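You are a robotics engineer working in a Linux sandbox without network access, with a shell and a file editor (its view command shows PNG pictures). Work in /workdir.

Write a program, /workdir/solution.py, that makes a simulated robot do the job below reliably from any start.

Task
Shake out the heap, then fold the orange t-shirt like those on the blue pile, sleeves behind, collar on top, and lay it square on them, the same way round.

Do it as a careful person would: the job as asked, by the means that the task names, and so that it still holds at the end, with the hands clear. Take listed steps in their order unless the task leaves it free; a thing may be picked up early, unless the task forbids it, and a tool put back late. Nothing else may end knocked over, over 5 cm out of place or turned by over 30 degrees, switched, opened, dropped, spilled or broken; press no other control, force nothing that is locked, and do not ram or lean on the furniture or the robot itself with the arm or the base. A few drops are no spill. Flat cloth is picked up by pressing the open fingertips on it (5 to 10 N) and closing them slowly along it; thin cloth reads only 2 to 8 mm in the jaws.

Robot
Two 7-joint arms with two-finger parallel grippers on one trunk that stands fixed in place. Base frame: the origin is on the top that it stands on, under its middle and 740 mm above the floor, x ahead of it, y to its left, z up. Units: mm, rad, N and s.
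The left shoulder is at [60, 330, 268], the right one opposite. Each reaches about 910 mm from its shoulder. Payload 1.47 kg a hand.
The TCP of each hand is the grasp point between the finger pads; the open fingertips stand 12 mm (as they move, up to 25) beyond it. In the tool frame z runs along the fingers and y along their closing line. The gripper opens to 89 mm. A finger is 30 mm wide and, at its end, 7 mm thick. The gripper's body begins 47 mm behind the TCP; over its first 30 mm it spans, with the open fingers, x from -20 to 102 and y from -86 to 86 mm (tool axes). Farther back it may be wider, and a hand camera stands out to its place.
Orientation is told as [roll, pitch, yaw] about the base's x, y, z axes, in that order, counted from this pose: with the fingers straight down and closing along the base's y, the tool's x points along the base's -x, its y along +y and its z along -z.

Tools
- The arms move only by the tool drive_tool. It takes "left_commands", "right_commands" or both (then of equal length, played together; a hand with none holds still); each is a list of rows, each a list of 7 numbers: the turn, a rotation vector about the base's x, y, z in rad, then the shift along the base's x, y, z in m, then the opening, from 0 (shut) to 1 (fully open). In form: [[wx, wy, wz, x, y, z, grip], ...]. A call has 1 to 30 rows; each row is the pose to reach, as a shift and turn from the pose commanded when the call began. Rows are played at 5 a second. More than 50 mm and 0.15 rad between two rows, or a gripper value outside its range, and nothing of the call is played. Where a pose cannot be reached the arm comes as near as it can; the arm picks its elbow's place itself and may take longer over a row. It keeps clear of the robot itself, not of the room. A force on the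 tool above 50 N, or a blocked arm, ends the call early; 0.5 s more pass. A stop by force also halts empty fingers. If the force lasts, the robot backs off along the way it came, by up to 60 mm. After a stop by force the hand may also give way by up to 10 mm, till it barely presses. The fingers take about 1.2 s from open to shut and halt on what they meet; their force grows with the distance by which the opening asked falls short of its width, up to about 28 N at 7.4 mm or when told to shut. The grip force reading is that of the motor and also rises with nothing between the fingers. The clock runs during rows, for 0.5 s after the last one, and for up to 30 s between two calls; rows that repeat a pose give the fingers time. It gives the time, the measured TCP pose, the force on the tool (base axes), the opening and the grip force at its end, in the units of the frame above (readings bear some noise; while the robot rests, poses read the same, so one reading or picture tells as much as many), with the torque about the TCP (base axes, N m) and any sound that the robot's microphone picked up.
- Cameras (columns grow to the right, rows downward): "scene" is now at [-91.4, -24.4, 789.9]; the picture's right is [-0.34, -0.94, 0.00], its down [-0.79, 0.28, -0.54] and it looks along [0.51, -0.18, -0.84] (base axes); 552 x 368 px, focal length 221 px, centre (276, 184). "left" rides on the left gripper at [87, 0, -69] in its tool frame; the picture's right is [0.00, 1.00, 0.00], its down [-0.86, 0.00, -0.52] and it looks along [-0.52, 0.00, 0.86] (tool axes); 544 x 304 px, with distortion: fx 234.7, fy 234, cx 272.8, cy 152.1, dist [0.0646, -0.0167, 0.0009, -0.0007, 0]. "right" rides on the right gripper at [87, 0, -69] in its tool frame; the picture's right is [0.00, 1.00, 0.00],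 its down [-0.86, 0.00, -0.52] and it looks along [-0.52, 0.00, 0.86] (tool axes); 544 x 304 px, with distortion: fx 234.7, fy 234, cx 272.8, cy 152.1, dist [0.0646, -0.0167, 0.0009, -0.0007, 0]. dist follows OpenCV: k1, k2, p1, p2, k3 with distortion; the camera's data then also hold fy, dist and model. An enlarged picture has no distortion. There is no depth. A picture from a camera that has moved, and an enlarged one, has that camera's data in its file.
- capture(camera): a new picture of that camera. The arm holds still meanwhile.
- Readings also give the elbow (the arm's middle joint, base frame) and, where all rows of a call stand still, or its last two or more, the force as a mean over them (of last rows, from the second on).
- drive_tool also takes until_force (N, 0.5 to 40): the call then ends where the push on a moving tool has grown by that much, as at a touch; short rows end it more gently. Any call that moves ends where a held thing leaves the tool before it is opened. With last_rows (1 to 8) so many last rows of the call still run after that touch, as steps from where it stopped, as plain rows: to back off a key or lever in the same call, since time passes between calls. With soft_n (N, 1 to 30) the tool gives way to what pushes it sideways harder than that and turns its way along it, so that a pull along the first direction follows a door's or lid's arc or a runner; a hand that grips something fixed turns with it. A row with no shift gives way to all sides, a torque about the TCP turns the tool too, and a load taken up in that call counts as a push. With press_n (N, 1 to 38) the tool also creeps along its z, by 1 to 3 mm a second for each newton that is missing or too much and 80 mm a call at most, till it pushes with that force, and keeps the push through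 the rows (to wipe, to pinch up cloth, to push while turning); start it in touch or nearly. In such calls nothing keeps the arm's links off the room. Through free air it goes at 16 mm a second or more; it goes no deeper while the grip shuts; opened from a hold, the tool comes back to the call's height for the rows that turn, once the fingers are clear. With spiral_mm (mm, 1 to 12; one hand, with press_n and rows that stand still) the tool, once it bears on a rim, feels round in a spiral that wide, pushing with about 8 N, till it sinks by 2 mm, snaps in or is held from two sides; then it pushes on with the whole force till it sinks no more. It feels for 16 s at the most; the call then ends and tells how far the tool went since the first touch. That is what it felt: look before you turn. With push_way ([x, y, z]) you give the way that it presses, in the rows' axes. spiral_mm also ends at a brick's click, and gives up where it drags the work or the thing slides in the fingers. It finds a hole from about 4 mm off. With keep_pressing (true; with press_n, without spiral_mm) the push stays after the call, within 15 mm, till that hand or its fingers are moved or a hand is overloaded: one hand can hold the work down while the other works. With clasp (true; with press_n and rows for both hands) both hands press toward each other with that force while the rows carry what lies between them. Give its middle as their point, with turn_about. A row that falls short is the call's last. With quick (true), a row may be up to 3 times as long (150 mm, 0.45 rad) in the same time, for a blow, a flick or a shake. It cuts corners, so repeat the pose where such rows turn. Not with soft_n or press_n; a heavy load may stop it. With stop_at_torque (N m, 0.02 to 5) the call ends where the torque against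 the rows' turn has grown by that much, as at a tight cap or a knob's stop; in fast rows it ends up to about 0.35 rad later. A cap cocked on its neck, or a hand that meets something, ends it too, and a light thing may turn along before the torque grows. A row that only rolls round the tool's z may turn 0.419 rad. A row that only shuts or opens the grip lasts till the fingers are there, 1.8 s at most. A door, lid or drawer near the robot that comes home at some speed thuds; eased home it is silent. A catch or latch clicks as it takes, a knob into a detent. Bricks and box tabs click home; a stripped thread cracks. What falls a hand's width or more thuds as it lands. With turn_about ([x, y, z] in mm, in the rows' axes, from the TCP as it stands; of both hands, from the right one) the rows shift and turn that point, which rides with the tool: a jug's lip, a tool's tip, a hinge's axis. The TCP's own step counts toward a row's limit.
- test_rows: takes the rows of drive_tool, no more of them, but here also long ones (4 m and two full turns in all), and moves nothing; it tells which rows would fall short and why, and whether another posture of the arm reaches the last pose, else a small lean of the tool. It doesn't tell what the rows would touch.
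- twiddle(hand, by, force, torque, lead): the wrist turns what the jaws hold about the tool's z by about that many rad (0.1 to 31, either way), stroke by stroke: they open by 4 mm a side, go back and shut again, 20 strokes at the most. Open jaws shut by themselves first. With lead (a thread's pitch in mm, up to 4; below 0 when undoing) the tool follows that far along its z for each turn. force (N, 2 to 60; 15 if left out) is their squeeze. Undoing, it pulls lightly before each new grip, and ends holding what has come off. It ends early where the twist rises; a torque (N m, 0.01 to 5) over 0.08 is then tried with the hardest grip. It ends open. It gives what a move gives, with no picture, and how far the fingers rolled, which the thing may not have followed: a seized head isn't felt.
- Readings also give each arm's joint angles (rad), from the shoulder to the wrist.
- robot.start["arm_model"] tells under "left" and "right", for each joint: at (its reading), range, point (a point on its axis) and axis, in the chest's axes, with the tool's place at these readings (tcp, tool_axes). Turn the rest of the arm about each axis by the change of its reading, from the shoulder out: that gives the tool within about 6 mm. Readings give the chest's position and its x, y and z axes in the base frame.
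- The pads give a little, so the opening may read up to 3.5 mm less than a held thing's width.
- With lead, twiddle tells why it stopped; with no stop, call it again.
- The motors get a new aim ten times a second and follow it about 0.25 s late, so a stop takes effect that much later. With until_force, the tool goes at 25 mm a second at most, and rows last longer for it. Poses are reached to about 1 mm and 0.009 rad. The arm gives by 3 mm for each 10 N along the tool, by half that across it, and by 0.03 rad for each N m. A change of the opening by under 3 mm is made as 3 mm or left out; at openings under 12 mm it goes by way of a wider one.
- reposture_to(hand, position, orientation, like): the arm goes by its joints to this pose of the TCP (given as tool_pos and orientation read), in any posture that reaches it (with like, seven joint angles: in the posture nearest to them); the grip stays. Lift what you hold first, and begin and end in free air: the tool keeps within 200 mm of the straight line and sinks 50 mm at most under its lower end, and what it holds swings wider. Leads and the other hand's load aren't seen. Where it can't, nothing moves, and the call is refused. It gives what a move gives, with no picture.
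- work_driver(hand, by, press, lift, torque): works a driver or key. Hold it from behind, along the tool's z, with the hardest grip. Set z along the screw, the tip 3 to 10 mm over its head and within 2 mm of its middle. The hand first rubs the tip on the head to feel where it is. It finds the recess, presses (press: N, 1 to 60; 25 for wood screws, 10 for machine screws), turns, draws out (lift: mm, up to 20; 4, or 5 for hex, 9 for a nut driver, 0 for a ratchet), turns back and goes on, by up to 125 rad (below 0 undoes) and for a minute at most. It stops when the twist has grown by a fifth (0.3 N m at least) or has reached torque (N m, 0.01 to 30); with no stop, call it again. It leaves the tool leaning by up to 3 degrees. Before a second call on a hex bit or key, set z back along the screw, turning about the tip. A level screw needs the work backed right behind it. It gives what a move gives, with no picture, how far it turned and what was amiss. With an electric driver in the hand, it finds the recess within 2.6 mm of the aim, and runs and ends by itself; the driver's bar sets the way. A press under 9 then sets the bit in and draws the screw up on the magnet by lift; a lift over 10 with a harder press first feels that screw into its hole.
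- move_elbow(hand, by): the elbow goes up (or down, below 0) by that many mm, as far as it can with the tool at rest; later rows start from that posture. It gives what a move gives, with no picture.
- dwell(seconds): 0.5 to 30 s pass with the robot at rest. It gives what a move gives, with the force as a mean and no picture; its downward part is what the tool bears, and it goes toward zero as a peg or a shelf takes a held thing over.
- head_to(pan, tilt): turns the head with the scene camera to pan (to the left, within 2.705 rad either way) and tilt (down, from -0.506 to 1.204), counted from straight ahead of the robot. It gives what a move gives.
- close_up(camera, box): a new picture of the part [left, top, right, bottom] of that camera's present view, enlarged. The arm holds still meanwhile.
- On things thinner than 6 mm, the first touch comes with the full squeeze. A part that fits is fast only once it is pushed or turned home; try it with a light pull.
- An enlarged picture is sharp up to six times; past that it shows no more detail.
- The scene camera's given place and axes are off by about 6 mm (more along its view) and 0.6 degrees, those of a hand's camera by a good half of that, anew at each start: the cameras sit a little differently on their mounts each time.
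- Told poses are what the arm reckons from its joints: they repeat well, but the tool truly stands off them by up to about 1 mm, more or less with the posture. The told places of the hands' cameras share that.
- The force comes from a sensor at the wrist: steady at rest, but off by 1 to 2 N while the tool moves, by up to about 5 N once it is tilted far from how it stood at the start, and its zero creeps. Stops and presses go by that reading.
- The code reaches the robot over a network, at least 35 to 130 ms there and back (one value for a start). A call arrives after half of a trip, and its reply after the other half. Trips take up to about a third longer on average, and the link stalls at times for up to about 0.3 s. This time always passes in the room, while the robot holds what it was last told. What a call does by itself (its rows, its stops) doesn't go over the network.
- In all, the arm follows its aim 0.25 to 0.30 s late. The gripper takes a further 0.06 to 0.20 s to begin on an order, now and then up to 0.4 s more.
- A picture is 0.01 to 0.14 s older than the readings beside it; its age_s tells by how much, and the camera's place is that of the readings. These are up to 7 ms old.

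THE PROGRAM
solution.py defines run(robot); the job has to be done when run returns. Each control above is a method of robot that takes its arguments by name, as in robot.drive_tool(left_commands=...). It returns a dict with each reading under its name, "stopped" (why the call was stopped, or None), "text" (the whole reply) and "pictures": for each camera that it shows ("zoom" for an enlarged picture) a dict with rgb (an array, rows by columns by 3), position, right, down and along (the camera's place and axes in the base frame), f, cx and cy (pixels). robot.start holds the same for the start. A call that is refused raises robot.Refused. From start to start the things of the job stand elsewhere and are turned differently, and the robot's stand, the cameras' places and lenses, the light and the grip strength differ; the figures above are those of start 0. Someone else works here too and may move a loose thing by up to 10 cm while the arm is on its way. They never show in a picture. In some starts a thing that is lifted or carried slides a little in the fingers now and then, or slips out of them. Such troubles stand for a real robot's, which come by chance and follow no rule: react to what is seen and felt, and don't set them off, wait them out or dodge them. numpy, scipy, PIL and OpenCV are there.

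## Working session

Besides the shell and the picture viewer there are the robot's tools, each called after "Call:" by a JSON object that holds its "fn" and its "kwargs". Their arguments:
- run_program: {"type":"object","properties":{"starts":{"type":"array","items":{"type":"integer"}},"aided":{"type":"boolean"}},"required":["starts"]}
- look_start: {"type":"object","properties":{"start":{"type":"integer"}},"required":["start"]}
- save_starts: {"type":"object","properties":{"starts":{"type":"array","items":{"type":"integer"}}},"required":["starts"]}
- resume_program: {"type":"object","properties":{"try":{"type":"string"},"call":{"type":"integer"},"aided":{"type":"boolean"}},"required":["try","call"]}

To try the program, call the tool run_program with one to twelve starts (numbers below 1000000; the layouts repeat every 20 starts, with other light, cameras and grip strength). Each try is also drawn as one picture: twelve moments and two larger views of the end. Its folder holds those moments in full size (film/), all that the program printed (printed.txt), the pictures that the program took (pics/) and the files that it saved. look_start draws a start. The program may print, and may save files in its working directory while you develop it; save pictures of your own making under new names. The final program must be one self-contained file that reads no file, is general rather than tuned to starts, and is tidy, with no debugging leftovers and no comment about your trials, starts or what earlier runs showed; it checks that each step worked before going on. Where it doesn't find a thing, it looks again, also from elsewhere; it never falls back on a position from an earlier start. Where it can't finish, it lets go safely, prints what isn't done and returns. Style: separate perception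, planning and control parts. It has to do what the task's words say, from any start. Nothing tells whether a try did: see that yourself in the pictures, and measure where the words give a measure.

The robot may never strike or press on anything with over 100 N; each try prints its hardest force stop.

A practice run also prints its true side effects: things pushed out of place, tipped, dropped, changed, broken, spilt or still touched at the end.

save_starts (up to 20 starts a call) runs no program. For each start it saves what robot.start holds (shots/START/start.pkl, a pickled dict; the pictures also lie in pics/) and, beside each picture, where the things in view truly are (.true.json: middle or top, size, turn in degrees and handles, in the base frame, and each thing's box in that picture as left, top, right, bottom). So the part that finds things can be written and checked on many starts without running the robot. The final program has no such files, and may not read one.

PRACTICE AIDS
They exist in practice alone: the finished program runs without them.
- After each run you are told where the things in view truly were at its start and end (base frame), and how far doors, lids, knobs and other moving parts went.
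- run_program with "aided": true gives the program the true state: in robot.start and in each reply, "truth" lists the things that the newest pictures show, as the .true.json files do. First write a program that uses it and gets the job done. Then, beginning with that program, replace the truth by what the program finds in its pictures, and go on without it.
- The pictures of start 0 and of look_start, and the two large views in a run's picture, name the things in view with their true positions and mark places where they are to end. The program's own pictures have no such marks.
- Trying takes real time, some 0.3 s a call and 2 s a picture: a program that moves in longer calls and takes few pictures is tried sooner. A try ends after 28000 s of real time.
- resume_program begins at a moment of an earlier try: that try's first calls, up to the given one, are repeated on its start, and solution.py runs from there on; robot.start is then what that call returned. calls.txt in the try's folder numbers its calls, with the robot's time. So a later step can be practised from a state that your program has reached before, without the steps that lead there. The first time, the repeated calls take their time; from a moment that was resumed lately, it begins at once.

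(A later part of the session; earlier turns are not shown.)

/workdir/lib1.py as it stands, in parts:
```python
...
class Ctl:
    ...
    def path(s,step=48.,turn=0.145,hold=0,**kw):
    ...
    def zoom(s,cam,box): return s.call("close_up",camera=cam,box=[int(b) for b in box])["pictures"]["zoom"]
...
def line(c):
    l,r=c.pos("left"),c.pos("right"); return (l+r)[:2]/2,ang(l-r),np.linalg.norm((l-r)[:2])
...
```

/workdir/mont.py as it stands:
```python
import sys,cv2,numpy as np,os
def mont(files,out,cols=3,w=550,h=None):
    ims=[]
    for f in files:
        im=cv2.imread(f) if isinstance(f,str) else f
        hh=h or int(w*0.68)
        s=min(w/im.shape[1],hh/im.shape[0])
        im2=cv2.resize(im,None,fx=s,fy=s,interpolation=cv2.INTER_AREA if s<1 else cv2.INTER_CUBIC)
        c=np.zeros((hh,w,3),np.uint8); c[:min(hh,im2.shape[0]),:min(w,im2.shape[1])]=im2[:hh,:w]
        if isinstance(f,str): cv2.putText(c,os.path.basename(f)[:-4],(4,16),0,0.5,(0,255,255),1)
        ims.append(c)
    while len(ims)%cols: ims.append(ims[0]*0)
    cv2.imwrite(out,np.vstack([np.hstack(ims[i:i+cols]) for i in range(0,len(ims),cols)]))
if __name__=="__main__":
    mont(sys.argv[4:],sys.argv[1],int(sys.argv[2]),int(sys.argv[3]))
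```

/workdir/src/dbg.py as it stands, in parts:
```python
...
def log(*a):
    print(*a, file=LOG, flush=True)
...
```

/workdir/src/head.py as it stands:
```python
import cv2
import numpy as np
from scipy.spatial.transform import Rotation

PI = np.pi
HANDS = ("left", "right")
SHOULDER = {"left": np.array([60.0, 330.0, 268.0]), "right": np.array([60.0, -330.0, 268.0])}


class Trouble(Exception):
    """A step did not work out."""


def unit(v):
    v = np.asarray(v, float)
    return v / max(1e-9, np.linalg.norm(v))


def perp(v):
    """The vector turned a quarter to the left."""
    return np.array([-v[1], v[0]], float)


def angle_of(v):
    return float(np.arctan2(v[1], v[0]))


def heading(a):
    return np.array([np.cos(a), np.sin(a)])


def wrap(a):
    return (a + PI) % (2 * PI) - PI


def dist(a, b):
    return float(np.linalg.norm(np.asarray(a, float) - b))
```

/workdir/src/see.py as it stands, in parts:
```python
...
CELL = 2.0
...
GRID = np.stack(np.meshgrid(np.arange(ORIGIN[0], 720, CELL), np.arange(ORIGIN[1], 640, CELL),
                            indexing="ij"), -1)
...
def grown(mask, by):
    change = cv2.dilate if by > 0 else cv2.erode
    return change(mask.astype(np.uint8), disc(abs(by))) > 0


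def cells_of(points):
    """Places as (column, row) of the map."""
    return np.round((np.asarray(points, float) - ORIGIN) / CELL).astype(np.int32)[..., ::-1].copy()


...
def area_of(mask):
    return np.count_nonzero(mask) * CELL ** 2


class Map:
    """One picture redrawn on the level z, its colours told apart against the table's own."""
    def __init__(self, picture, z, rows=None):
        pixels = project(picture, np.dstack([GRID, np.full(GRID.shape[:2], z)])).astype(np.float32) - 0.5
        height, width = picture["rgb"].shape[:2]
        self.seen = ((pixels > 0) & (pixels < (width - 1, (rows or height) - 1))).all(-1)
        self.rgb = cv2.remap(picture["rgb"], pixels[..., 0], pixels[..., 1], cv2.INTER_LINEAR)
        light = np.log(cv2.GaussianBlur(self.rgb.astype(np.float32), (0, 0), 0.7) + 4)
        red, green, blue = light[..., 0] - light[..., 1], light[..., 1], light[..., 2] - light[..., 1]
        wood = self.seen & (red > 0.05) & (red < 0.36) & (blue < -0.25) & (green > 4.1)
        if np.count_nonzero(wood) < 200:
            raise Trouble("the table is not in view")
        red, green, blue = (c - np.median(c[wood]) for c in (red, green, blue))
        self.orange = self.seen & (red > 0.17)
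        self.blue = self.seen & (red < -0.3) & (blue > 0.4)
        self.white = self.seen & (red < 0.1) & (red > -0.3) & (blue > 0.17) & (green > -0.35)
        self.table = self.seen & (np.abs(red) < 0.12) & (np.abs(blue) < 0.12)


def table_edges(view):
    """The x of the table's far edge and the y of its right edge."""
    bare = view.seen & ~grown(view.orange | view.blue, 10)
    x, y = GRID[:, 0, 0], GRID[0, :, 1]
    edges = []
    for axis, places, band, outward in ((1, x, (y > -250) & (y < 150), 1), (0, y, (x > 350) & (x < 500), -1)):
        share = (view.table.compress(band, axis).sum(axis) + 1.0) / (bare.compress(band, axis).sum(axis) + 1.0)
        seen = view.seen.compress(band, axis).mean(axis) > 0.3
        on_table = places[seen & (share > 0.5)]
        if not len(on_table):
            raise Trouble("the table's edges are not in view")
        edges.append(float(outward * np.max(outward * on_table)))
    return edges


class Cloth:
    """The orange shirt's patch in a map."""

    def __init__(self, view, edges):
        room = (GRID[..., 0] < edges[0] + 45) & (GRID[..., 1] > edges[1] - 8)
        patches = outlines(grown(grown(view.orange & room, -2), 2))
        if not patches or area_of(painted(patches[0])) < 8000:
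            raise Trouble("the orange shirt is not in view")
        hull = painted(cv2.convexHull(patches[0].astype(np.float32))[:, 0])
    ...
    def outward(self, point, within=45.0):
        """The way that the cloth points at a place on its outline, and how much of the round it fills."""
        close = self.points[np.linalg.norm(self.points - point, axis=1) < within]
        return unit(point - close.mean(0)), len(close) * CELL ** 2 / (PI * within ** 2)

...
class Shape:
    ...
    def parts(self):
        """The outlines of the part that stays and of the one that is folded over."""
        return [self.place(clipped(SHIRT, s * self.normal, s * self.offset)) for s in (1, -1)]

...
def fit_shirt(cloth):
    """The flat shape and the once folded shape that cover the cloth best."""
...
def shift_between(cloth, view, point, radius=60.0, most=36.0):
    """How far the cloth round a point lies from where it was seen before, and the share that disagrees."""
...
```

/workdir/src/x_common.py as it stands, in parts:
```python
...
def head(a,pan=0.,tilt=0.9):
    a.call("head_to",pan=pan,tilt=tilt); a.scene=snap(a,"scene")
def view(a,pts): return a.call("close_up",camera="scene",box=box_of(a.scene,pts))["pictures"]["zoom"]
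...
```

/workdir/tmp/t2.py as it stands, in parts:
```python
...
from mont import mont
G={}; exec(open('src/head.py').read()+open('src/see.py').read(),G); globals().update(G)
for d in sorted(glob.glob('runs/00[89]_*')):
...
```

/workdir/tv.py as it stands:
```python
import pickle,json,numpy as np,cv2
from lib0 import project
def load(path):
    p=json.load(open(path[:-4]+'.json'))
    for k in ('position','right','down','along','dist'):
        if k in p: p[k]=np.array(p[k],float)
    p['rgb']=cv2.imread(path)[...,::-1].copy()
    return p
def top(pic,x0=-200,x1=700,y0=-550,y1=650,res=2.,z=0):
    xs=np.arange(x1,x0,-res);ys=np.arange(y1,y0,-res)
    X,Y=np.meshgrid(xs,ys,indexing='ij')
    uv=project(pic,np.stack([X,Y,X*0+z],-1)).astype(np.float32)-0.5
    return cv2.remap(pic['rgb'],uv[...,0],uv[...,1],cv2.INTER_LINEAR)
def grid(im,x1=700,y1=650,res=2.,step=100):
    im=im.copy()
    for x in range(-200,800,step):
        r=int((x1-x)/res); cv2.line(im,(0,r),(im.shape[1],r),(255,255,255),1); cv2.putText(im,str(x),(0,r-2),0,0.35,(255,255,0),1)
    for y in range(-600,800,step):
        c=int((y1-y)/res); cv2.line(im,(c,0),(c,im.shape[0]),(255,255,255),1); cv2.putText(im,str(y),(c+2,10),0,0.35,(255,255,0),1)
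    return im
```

View /workdir/start0/pics/000_scene.png

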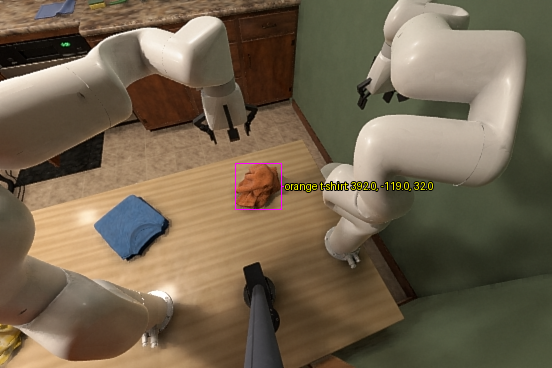

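```bash
cd /workdir && cat runs/007_start45/solution.py | sed -n '/^PARK=/,$p' | head -120; python3 mont.py tmp/m.png 6 330 runs/007_start45/d*.png runs/007_start8/d*.png runs/007_start28/d*.png runs/007_start85/d*.png runs/007_start108/d*.png
```

```text
PARK={"left":dict(p=(380,480,300),yaw=2.8,lean=(0,0)),"right":dict(p=(380,-480,300),yaw=2.8,lean=(0,0))}
def corners(c): return np.array(c.truth()["own_corners"])[:,:2],np.array(c.truth()["neck"])[:2]
def two(c,P,close,out=True,**k):
    """P: two points; close: closing directions"""
    i=int(np.argmax([p[1]-0.3*p[0] for p in P])); idx={"left":i,"right":1-i}; spec={}
    for h in HANDS:
        j=idx[h]; cam=ang(P[j]-P[1-j]); nat=azim(h,P[j])+PI
        spec[h]=(P[j],yaw_for(h,P[j],close[j],nat+wrap(cam+PI-nat) if out else nat))
    pinch(c,spec,**k); return idx
def run(robot):
    c=Ctl(robot); v=variant()//20%6
    c.path(quick=True,left=PARK["left"],right=PARK["right"])
    c.head(0.0,0.9)
    T,m=look(c,"heap"); K,N=corners(c); C=outline(m)
    tp=tips(m); P=[];D=[]
    for k in (2,3):
        p,d,_=min(tp,key=lambda t:np.linalg.norm(t[0]-K[k]))
        if np.linalg.norm(p-K[k])>45: d=unit(K[k]-K[5-k]); p=K[k]+15*d
        P.append(p-20*d); D.append(perp(d))
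    two(c,P,D,w=55,wig=0.3*(v%2))
    m0,a,s=line(c)
    carry(c,[(m0,150,a,s),((350,-100),480,PI/2,220)])
    shake(c,HANDS,amp=120,n=2)
    carry(c,[((350,-100),480,PI/2,330)]); s=stretch(c)-10
    carry(c,[((350,-100),480,PI/2,s)]); shake(c,HANDS,amp=100,n=2); hangview(c,"SS")
    carry(c,[((200,-60),430,PI/2,s),((290,-70),370,PI/2,s),((540,-100),60,PI/2,s)])
    release(c); park(c); T,m=look(c,"laySS"); K,N=corners(c)
    e=unit(K[1]-K[0]); n=perp(e); n*=np.sign(n@(N-K[0]))
    if v%3==0: P=[K[0]+20*e+8*n,K[1]-20*e+8*n]; D=[n,n]; w=50
    elif v%3==1: P=[K[0]+18*e+14*n,K[1]-18*e+14*n]; D=[n,n]; w=36
    else: P=[K[0]+15*e+15*n,K[1]-15*e+15*n]; D=[unit(n-e),unit(n+e)]; w=50
    two(c,P,D,w=w,wig=0.3*(v%2))
    m0,a,s=line(c)
    carry(c,[(m0,100,a,s),((400,-60),490,PI/2,s-20)]); s=stretch(c,300)-6
    carry(c,[((400,-60),490,PI/2,s)]); shake(c,HANDS,amp=100,n=2,axis=(0,0,1) if v<3 else (1,0,0)); hangview(c,"HH")
    if v%2==0: carry(c,[((620,-70),470,PI/2,s),((540,-70),400,PI/2,s),((215,-70),60,PI/2,s),((160,-70),32,PI/2,s)])
    else: carry(c,[((350,-70),480,PI/2,s),((620,-70),460,PI/2,s),((480,-70),340,PI/2,s),((215,-70),60,PI/2,s),((160,-70),32,PI/2,s)],quick=True)
    release(c); park(c); T,m=look(c,"layHH"); K,N=corners(c)
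    c.view([(400,-330,0),(610,-330,0),(400,200,0),(610,200,0)])
    # shoulders
    ax=unit(N-(K[0]+K[1])/2); e=perp(ax); off=[110,146,185,110,146,205][v]; P=[]
    C=outline(m)
    for sg in (1,-1):
        lat=(C-N)@e*sg; o=min(off,lat[(C-N)@ax>-120].max()-20)
        sel=C[np.abs(lat-o)<4]; p=sel[np.argmax(sel@ax)]; P.append(p-10*ax)
    two(c,P,[ax,ax],w=46,wig=0.3*(v%2))
    m0,a,s=line(c)
    carry(c,[(m0,100,a,s),((380,-60),480,PI/2,s-10)]); s=stretch(c,s+20)-6
    carry(c,[((380,-60),480,PI/2,s)]); shake(c,HANDS,amp=80,n=2); hangview(c,"shoulders")
    carry(c,[((180,-20),450,PI/2,s),((250,-20),385,PI/2,s),((535,-20),70,PI/2,s),((575,-20),32,PI/2,s)])
    release(c); park(c); T,m=look(c,"laysh"); K,N=corners(c)
    # side folds
    for side in (1,-1):
        hm=(K[0]+K[1])/2; ax=unit(N-hm); e=perp(ax)*side
        H=K[:2][np.argmax(K[:2]@e)]; S=K[2:][np.argmax(K[2:]@e)]
        half=[88,80,88,80,88,80][v]
        P={"left":H-10*e+18*ax,"right":S-14*e-16*ax}
        if side<0: P={"right":P["left"],"left":P["right"]}
        if side<0 and v>=3: P={"right":P["left"],"left":P["right"]}
        if side>0 and v>=3: P={"right":P["left"],"left":P["right"]}
        pinch(c,{h:(P[h],yaw_for(h,P[h],e)) for h in HANDS},w=40,wig=0.3*(v%2))
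        way={}
        for h in HANDS:
            r=(P[h]-hm)@e-half
            way[h]=[at(h,P[h]-e*r*(1-np.cos(t)),27+0.75*r*np.sin(t)+8*t/PI) for t in np.linspace(0,PI,9)[1:]]
        c.path(**way); release(c,w=36); park(c); T,m=look(c,"fold")
```

View /workdir/tmp/m.png

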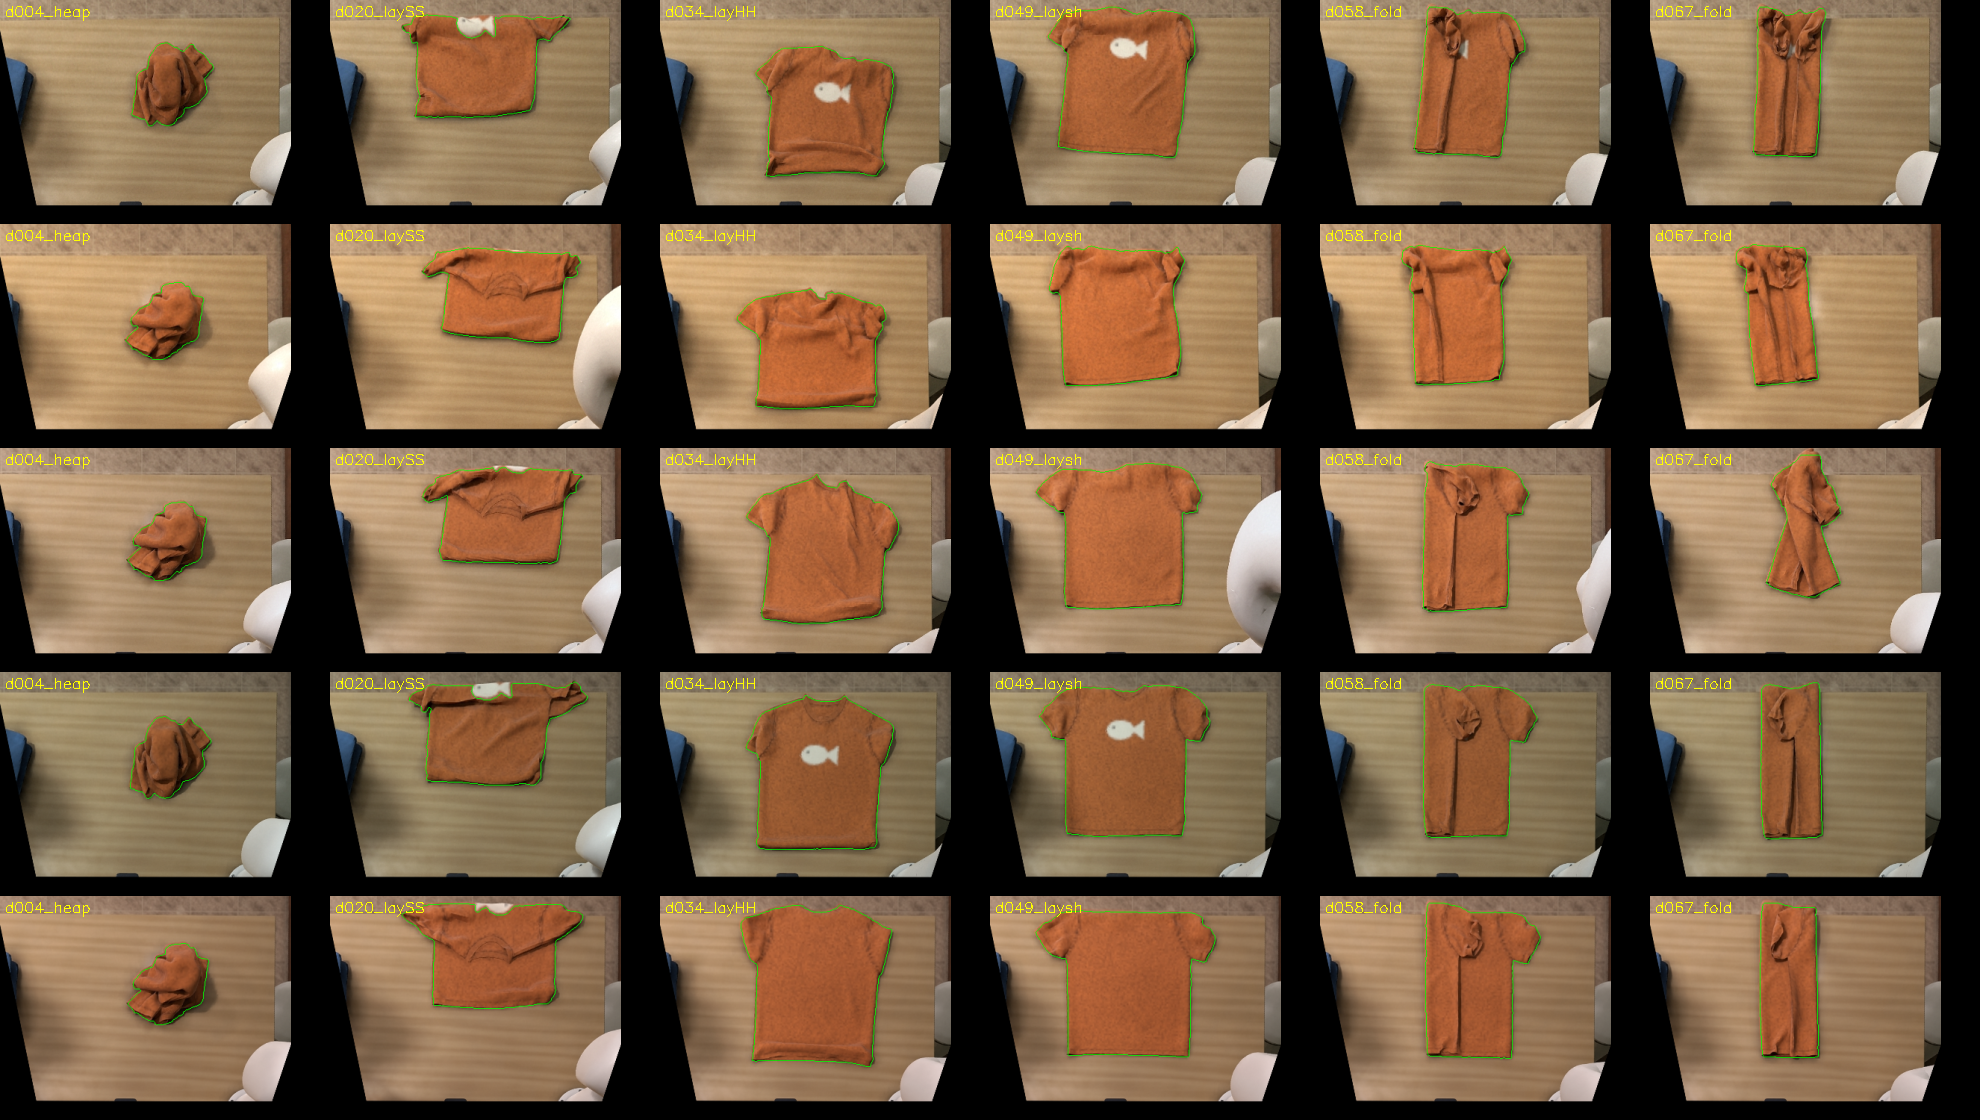

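```bash
cd /workdir && python3 - <<'E'
import re
s=open('src/see.py').read()
a=s.index('def table_edges'); b=s.index('class Cloth')
new='''def table_edges(view):
    """The x of the table's far edge and the y of its right edge: the first steps in colour outward."""
    bare = view.seen & ~grown(view.orange | view.blue, 10)
    x, y = GRID[:, 0, 0], GRID[0, :, 1]
    edges = []
    for axis, places, band in ((1, x, (y > -330) & (y < 150)), (0, -y, (x > 400) & (x < 560))):
        colour = np.ma.masked_array(view.light, np.dstack([~bare] * 3)).compress(band, axis)
        colour = np.ma.median(colour, axis)
        step = np.ma.abs(colour[6:] - colour[:-6]).sum(1).filled(0.0)
        step[places[3:-3] < (450, 300)[1 - axis]] = 0.0
        if step.max() < 0.15:
            raise Trouble("the table's edges are not in view")
        edges.append(float(places[3:-3][step > 0.7 * step.max()].min() + CELL))
    return edges[0], -edges[1]


'''
s=s[:a]+new+s[b:]
s=s.replace('''        red, green, blue = (c - np.median(c[wood]) for c in (red, green, blue))
''','''        red, green, blue = (c - np.median(c[wood]) for c in (red, green, blue))
        self.light = np.dstack([2 * red, 0.5 * green, 2 * blue])
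''').replace('''        self.table = self.seen & (np.abs(red) < 0.12) & (np.abs(blue) < 0.12)
''','')
open('src/see.py','w').write(s)
E
cat > tmp/t3.py <<'E'
import sys,glob,time,re; sys.path.insert(0,'/workdir')
import tv,cv2,numpy as np
G={}; exec(open('src/head.py').read()+open('src/see.py').read(),G); globals().update(G)
for d in sorted(glob.glob('runs/00[6789]_*')):
    z=sorted(glob.glob(d+'/pics/*zoom.png'))
    v=Map(tv.load(z[0]),0)
    try: print(d[5:],table_edges(v),end='; ')
    except Exception as e: print(d,e)
E
python3 tmp/t3.py; ls runs/009_start10/pics; python3 mont.py tmp/m.png 3 640 runs/009_start10/pics/00[4-6]_zoom.png runs/009_start10/pics/0*_left.png runs/009_start10/pics/01*_right.png
```

```text
006_start0 (590.0, -426.0); 006_start24 (588.0, -424.0); 006_start25 (574.0, -404.0); 006_start46 (572.0, -386.0); 006_start48 (596.0, -424.0); 006_start5 (578.0, -414.0); 007_start108 (594.0, -424.0); 007_start28 (572.0, -386.0); 007_start45 (594.0, -438.0); 007_start68 (596.0, -420.0); 007_start8 (560.0, -376.0); 007_start85 (590.0, -436.0); 008_start0 (590.0, -426.0); 008_start1 (600.0, -420.0); 008_start2 (576.0, -402.0); 008_start3 (574.0, -408.0); 008_start4 (572.0, -380.0); 008_start5 (578.0, -384.0); 008_start6 (576.0, -416.0); 008_start7 (584.0, -402.0); 008_start8 (560.0, -376.0); 008_start9 (586.0, -430.0); 009_start10 (576.0, -434.0); 009_start11 (574.0, -392.0); 009_start12 (588.0, -428.0); 009_start13 (588.0, -412.0); 009_start14 (578.0, -434.0); 009_start15 (594.0, -424.0); 009_start16 (578.0, -402.0); 009_start17 (590.0, -424.0); 009_start18 (564.0, -396.0); 009_start19 (576.0, -384.0); 000_left.json
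000_left.png
000_right.json
000_right.png
000_scene.json
000_scene.png
003_scene.json
003_scene.png
004_zoom.json
004_zoom.png
005_zoom.json
005_zoom.png
006_zoom.json
006_zoom.png
009_left.json
009_left.png
010_right.json
010_right.png
012_left.json
012_left.png
013_right.json
013_right.png
017_scene.json
017_scene.png
021_scene.json
021_scene.png
023_scene.json
023_scene.png
026_scene.json
026_scene.png
```

View /workdir/tmp/m.png

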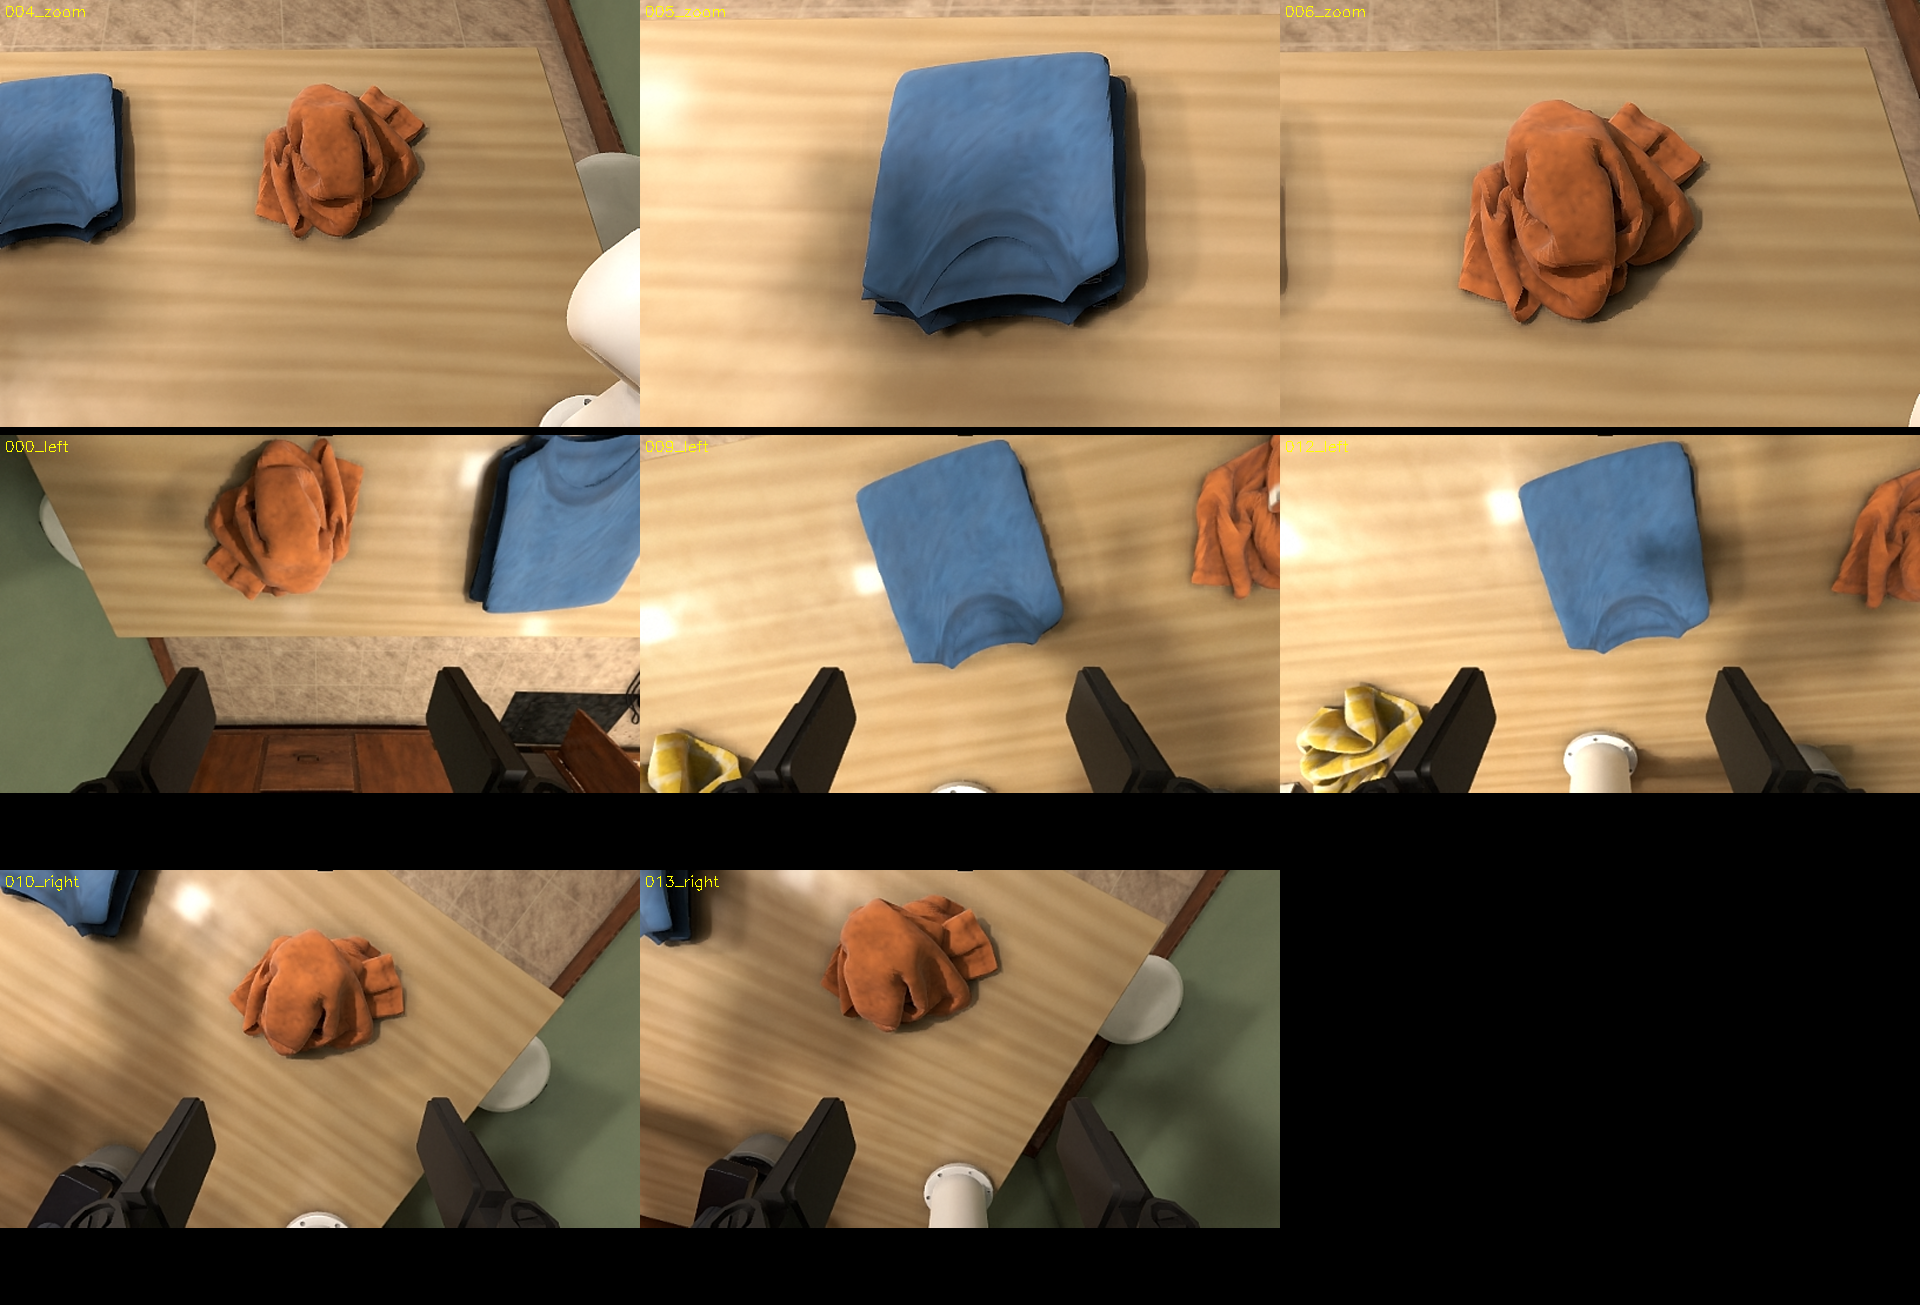

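```bash
cd /workdir && cat > tmp/t4.py <<'E'
import sys,glob,time,re; sys.path.insert(0,'/workdir')
import tv,cv2,numpy as np
from mont import mont
G={}; exec(open('src/head.py').read()+open('src/see.py').read(),G); globals().update(G)
def draw(cloth,shapes,txt=''):
    im=cloth.rgb[...,::-1].copy()
    for s,col in shapes:
        for p in s.parts():
            if len(p)>2: cv2.polylines(im,[cells_of(p)],True,col,1)
    im=cv2.flip(im[20:320,40:400],-1).copy()
    cv2.putText(im,txt,(2,290),0,0.45,(255,255,255),1)
    return im
if __name__=='__main__':
  ims=[]
  for d in sorted(glob.glob('runs/007_*')):
    z=sorted(glob.glob(d+'/pics/*zoom.png'))
    e=table_edges(Map(tv.load(z[0]),0))
    for f in z:
        p=tv.load(f)
        if abs(p['f']-tv.load(z[0])['f'])>1: continue
        t=time.time(); c=Cloth(Map(p,5),e); a,b=fit_shirt(c)
        ims.append(draw(c,[(a,(0,255,0)),(b,(255,255,0))],f"{a.score:.2f} {b.score:.2f} A{area_of(c.mask)/1000:.0f} pr{area_of(c.print):.0f} {time.time()-t:.1f}s"))
  mont(ims,'tmp/m.png',6,330,275)
E
python3 tmp/t4.py
```

```text
(no output)
```

View /workdir/tmp/m.png

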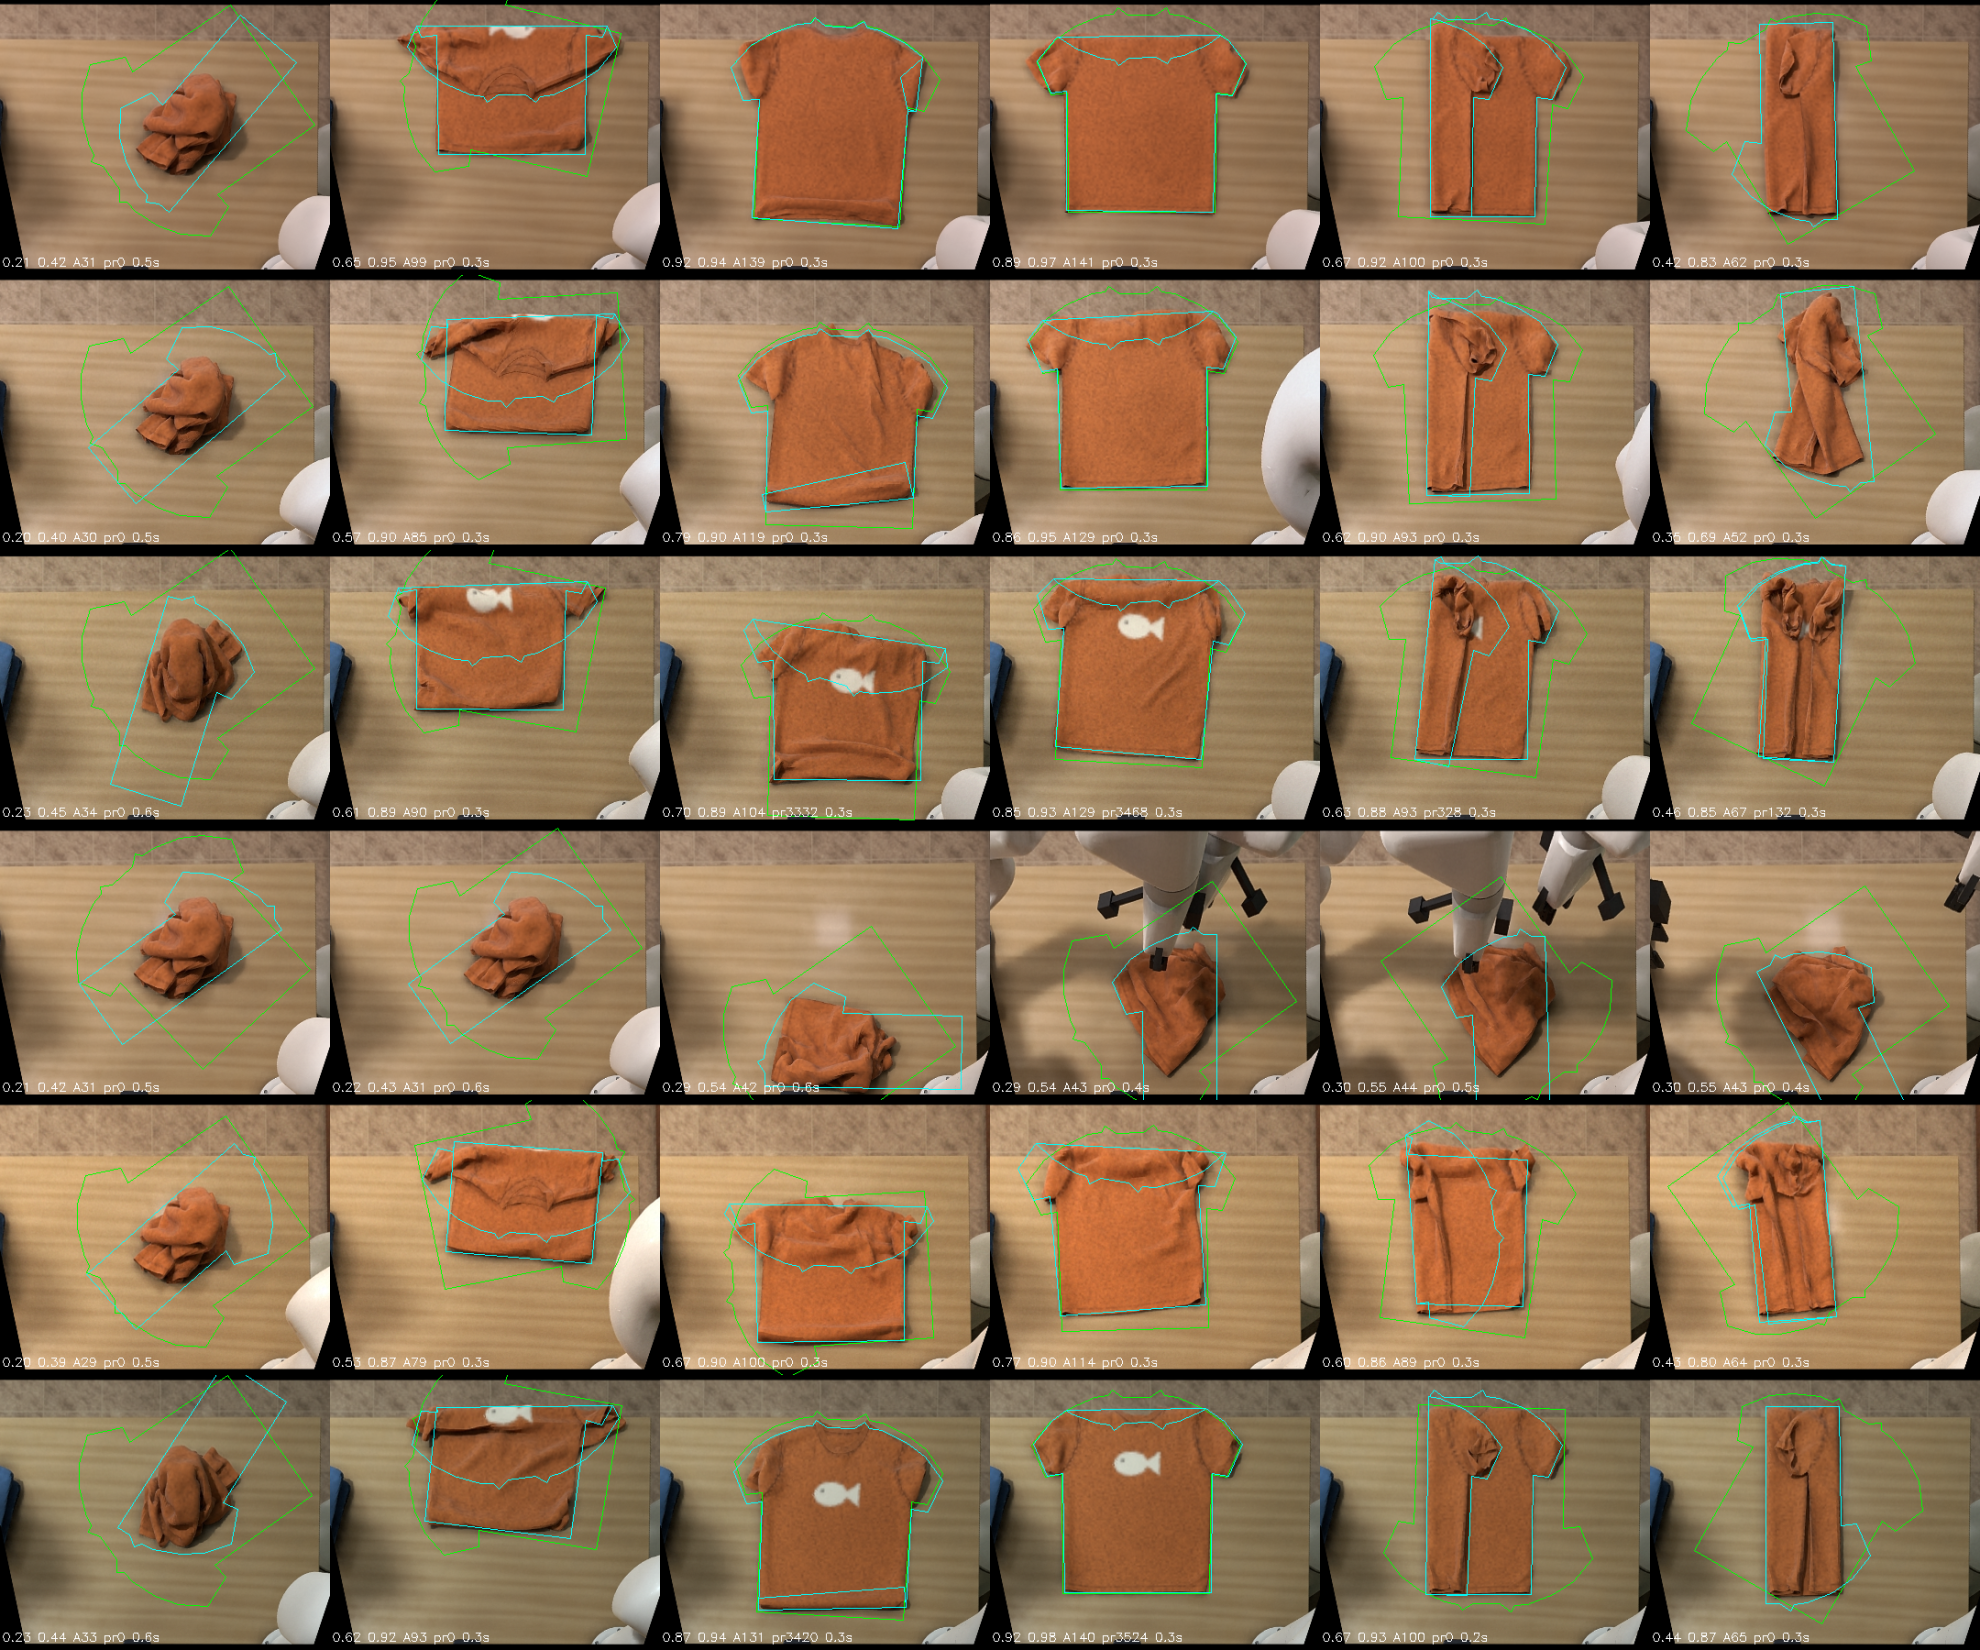

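```bash
cd /workdir && cat > tmp/t5.py <<'E'
import sys,glob,time,re; sys.path.insert(0,'/workdir')
import tv,cv2,numpy as np
from mont import mont
G={}; exec(open('src/head.py').read()+open('src/see.py').read(),G); globals().update(G)
ims=[]
for d in sorted(glob.glob('runs/007_*')):
    if d.endswith('68'): continue
    z=sorted(glob.glob(d+'/pics/*zoom.png'))
    e=table_edges(Map(tv.load(z[0]),0)); f0=tv.load(z[0])['f']; out=[]
    for f in sorted(glob.glob(d+'/pics/*.png'))[3:]:
        p=tv.load(f)
        if 'zoom' in f:
            if abs(p['f']-f0)<1: c=Cloth(Map(p,5),e)
        elif 'scene' not in f:
            # tool: x = -(down*0.86+along*0.52), z = along*.86-down*.52
            tx=-(0.857*p['down']+0.515*p['along']); tz=0.857*p['along']-0.515*p['down']
            tcp=p['position']-87*tx+69*tz
            try:
                v=Map(p,4,165); s,w=shift_between(c,v,tcp[:2]); out.append(f"({s[0]:.0f},{s[1]:.0f}) {w:.2f}")
                im=v.rgb[...,::-1].copy(); im[~v.seen]//=3; cv2.polylines(im,[cells_of(c.outline+s)],True,(0,255,0),1)
                cc,r=cells_of(tcp[:2]); cv2.circle(im,(int(cc),int(r)),2,(255,0,0),-1)
                ims.append(cv2.flip(np.pad(im,((45,45),(45,45),(0,0)))[r:r+90,cc:cc+90],-1))
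            except Trouble as t: out.append(str(t)); ims.append(np.zeros((90,90,3),np.uint8))
    print(d,out)
mont(ims,'tmp/m.png',10,190,190)
ims=[]
for d in sorted(glob.glob('runs/00[89]_*')):
    z=sorted(glob.glob(d+'/pics/*zoom.png')); e=table_edges(Map(tv.load(z[0]),0))
    R=sorted(glob.glob(d+'/pics/*right.png'))
    if len(R)<2: continue
    c=Cloth(Map(tv.load(R[1]),8,190),e); o=c.outline; D=np.linalg.norm(o[:,None]-o,axis=2); i,j=np.unravel_index(D.argmax(),D.shape)
    im=c.rgb[...,::-1].copy()
    for p in (o[i],o[j]):
        w,fl=c.outward(p); q=p-20*w; cv2.line(im,cells_of(q+27*perp(w)).tolist(),cells_of(q-27*perp(w)).tolist(),(255,255,0),1)
    for k in eval(re.search(r'heap (\[\[.*?\]\])',open(d+'/log.txt').read()).group(1))[2:]: cv2.circle(im,cells_of(k[:2]).tolist(),2,(0,255,0),-1)
    cc,r=cells_of(c.middle); ims.append(cv2.flip(im[r-80:r+80,cc-80:cc+80],-1))
mont(ims,'tmp/m2.png',6,300,300)
E
python3 tmp/t5.py
```

```text
runs/007_start108 ['(-8,-0) 0.01', '(-12,-2) 0.06', '(-2,-10) 0.01', '(-8,4) 0.02', '(-22,-8) 0.05', '(-12,2) 0.02', '(-12,-12) 0.04', '(-10,-8) 0.01', '(2,-6) 0.01', '(-12,-2) 0.02']
runs/007_start28 ['(2,-10) 0.02', '(8,-6) 0.04', '(4,-8) 0.03', '(6,-4) 0.01', '(2,-6) 0.05', '(10,2) 0.03', '(-0,-4) 0.02', '(4,-4) 0.02', '(-0,-0) 0.00', '(2,-6) 0.00']
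runs/007_start45 ['(-8,6) 0.06', '(-22,14) 0.03', '(-10,8) 0.02', '(-12,14) 0.01', '(-14,10) 0.01', '(-22,12) 0.01', '(-6,6) 0.01', '(-6,2) 0.03', '(-20,10) 0.03', '(-4,6) 0.01']
runs/007_start8 ['(12,-10) 0.02', '(18,-14) 0.03', '(8,-8) 0.02', '(12,-10) 0.02', '(16,4) 0.01', '(16,-4) 0.06', '(12,-6) 0.01', '(10,-6) 0.01', '(14,-14) 0.06', '(4,-10) 0.01']
runs/007_start85 ['(-6,4) 0.04', '(-16,4) 0.04', '(-6,-4) 0.02', '(-10,2) 0.02', '(-10,-2) 0.00', '(-10,2) 0.01', '(-16,-2) 0.03', '(-10,-0) 0.02', '(-8,-0) 0.01', '(-16,4) 0.01']
```

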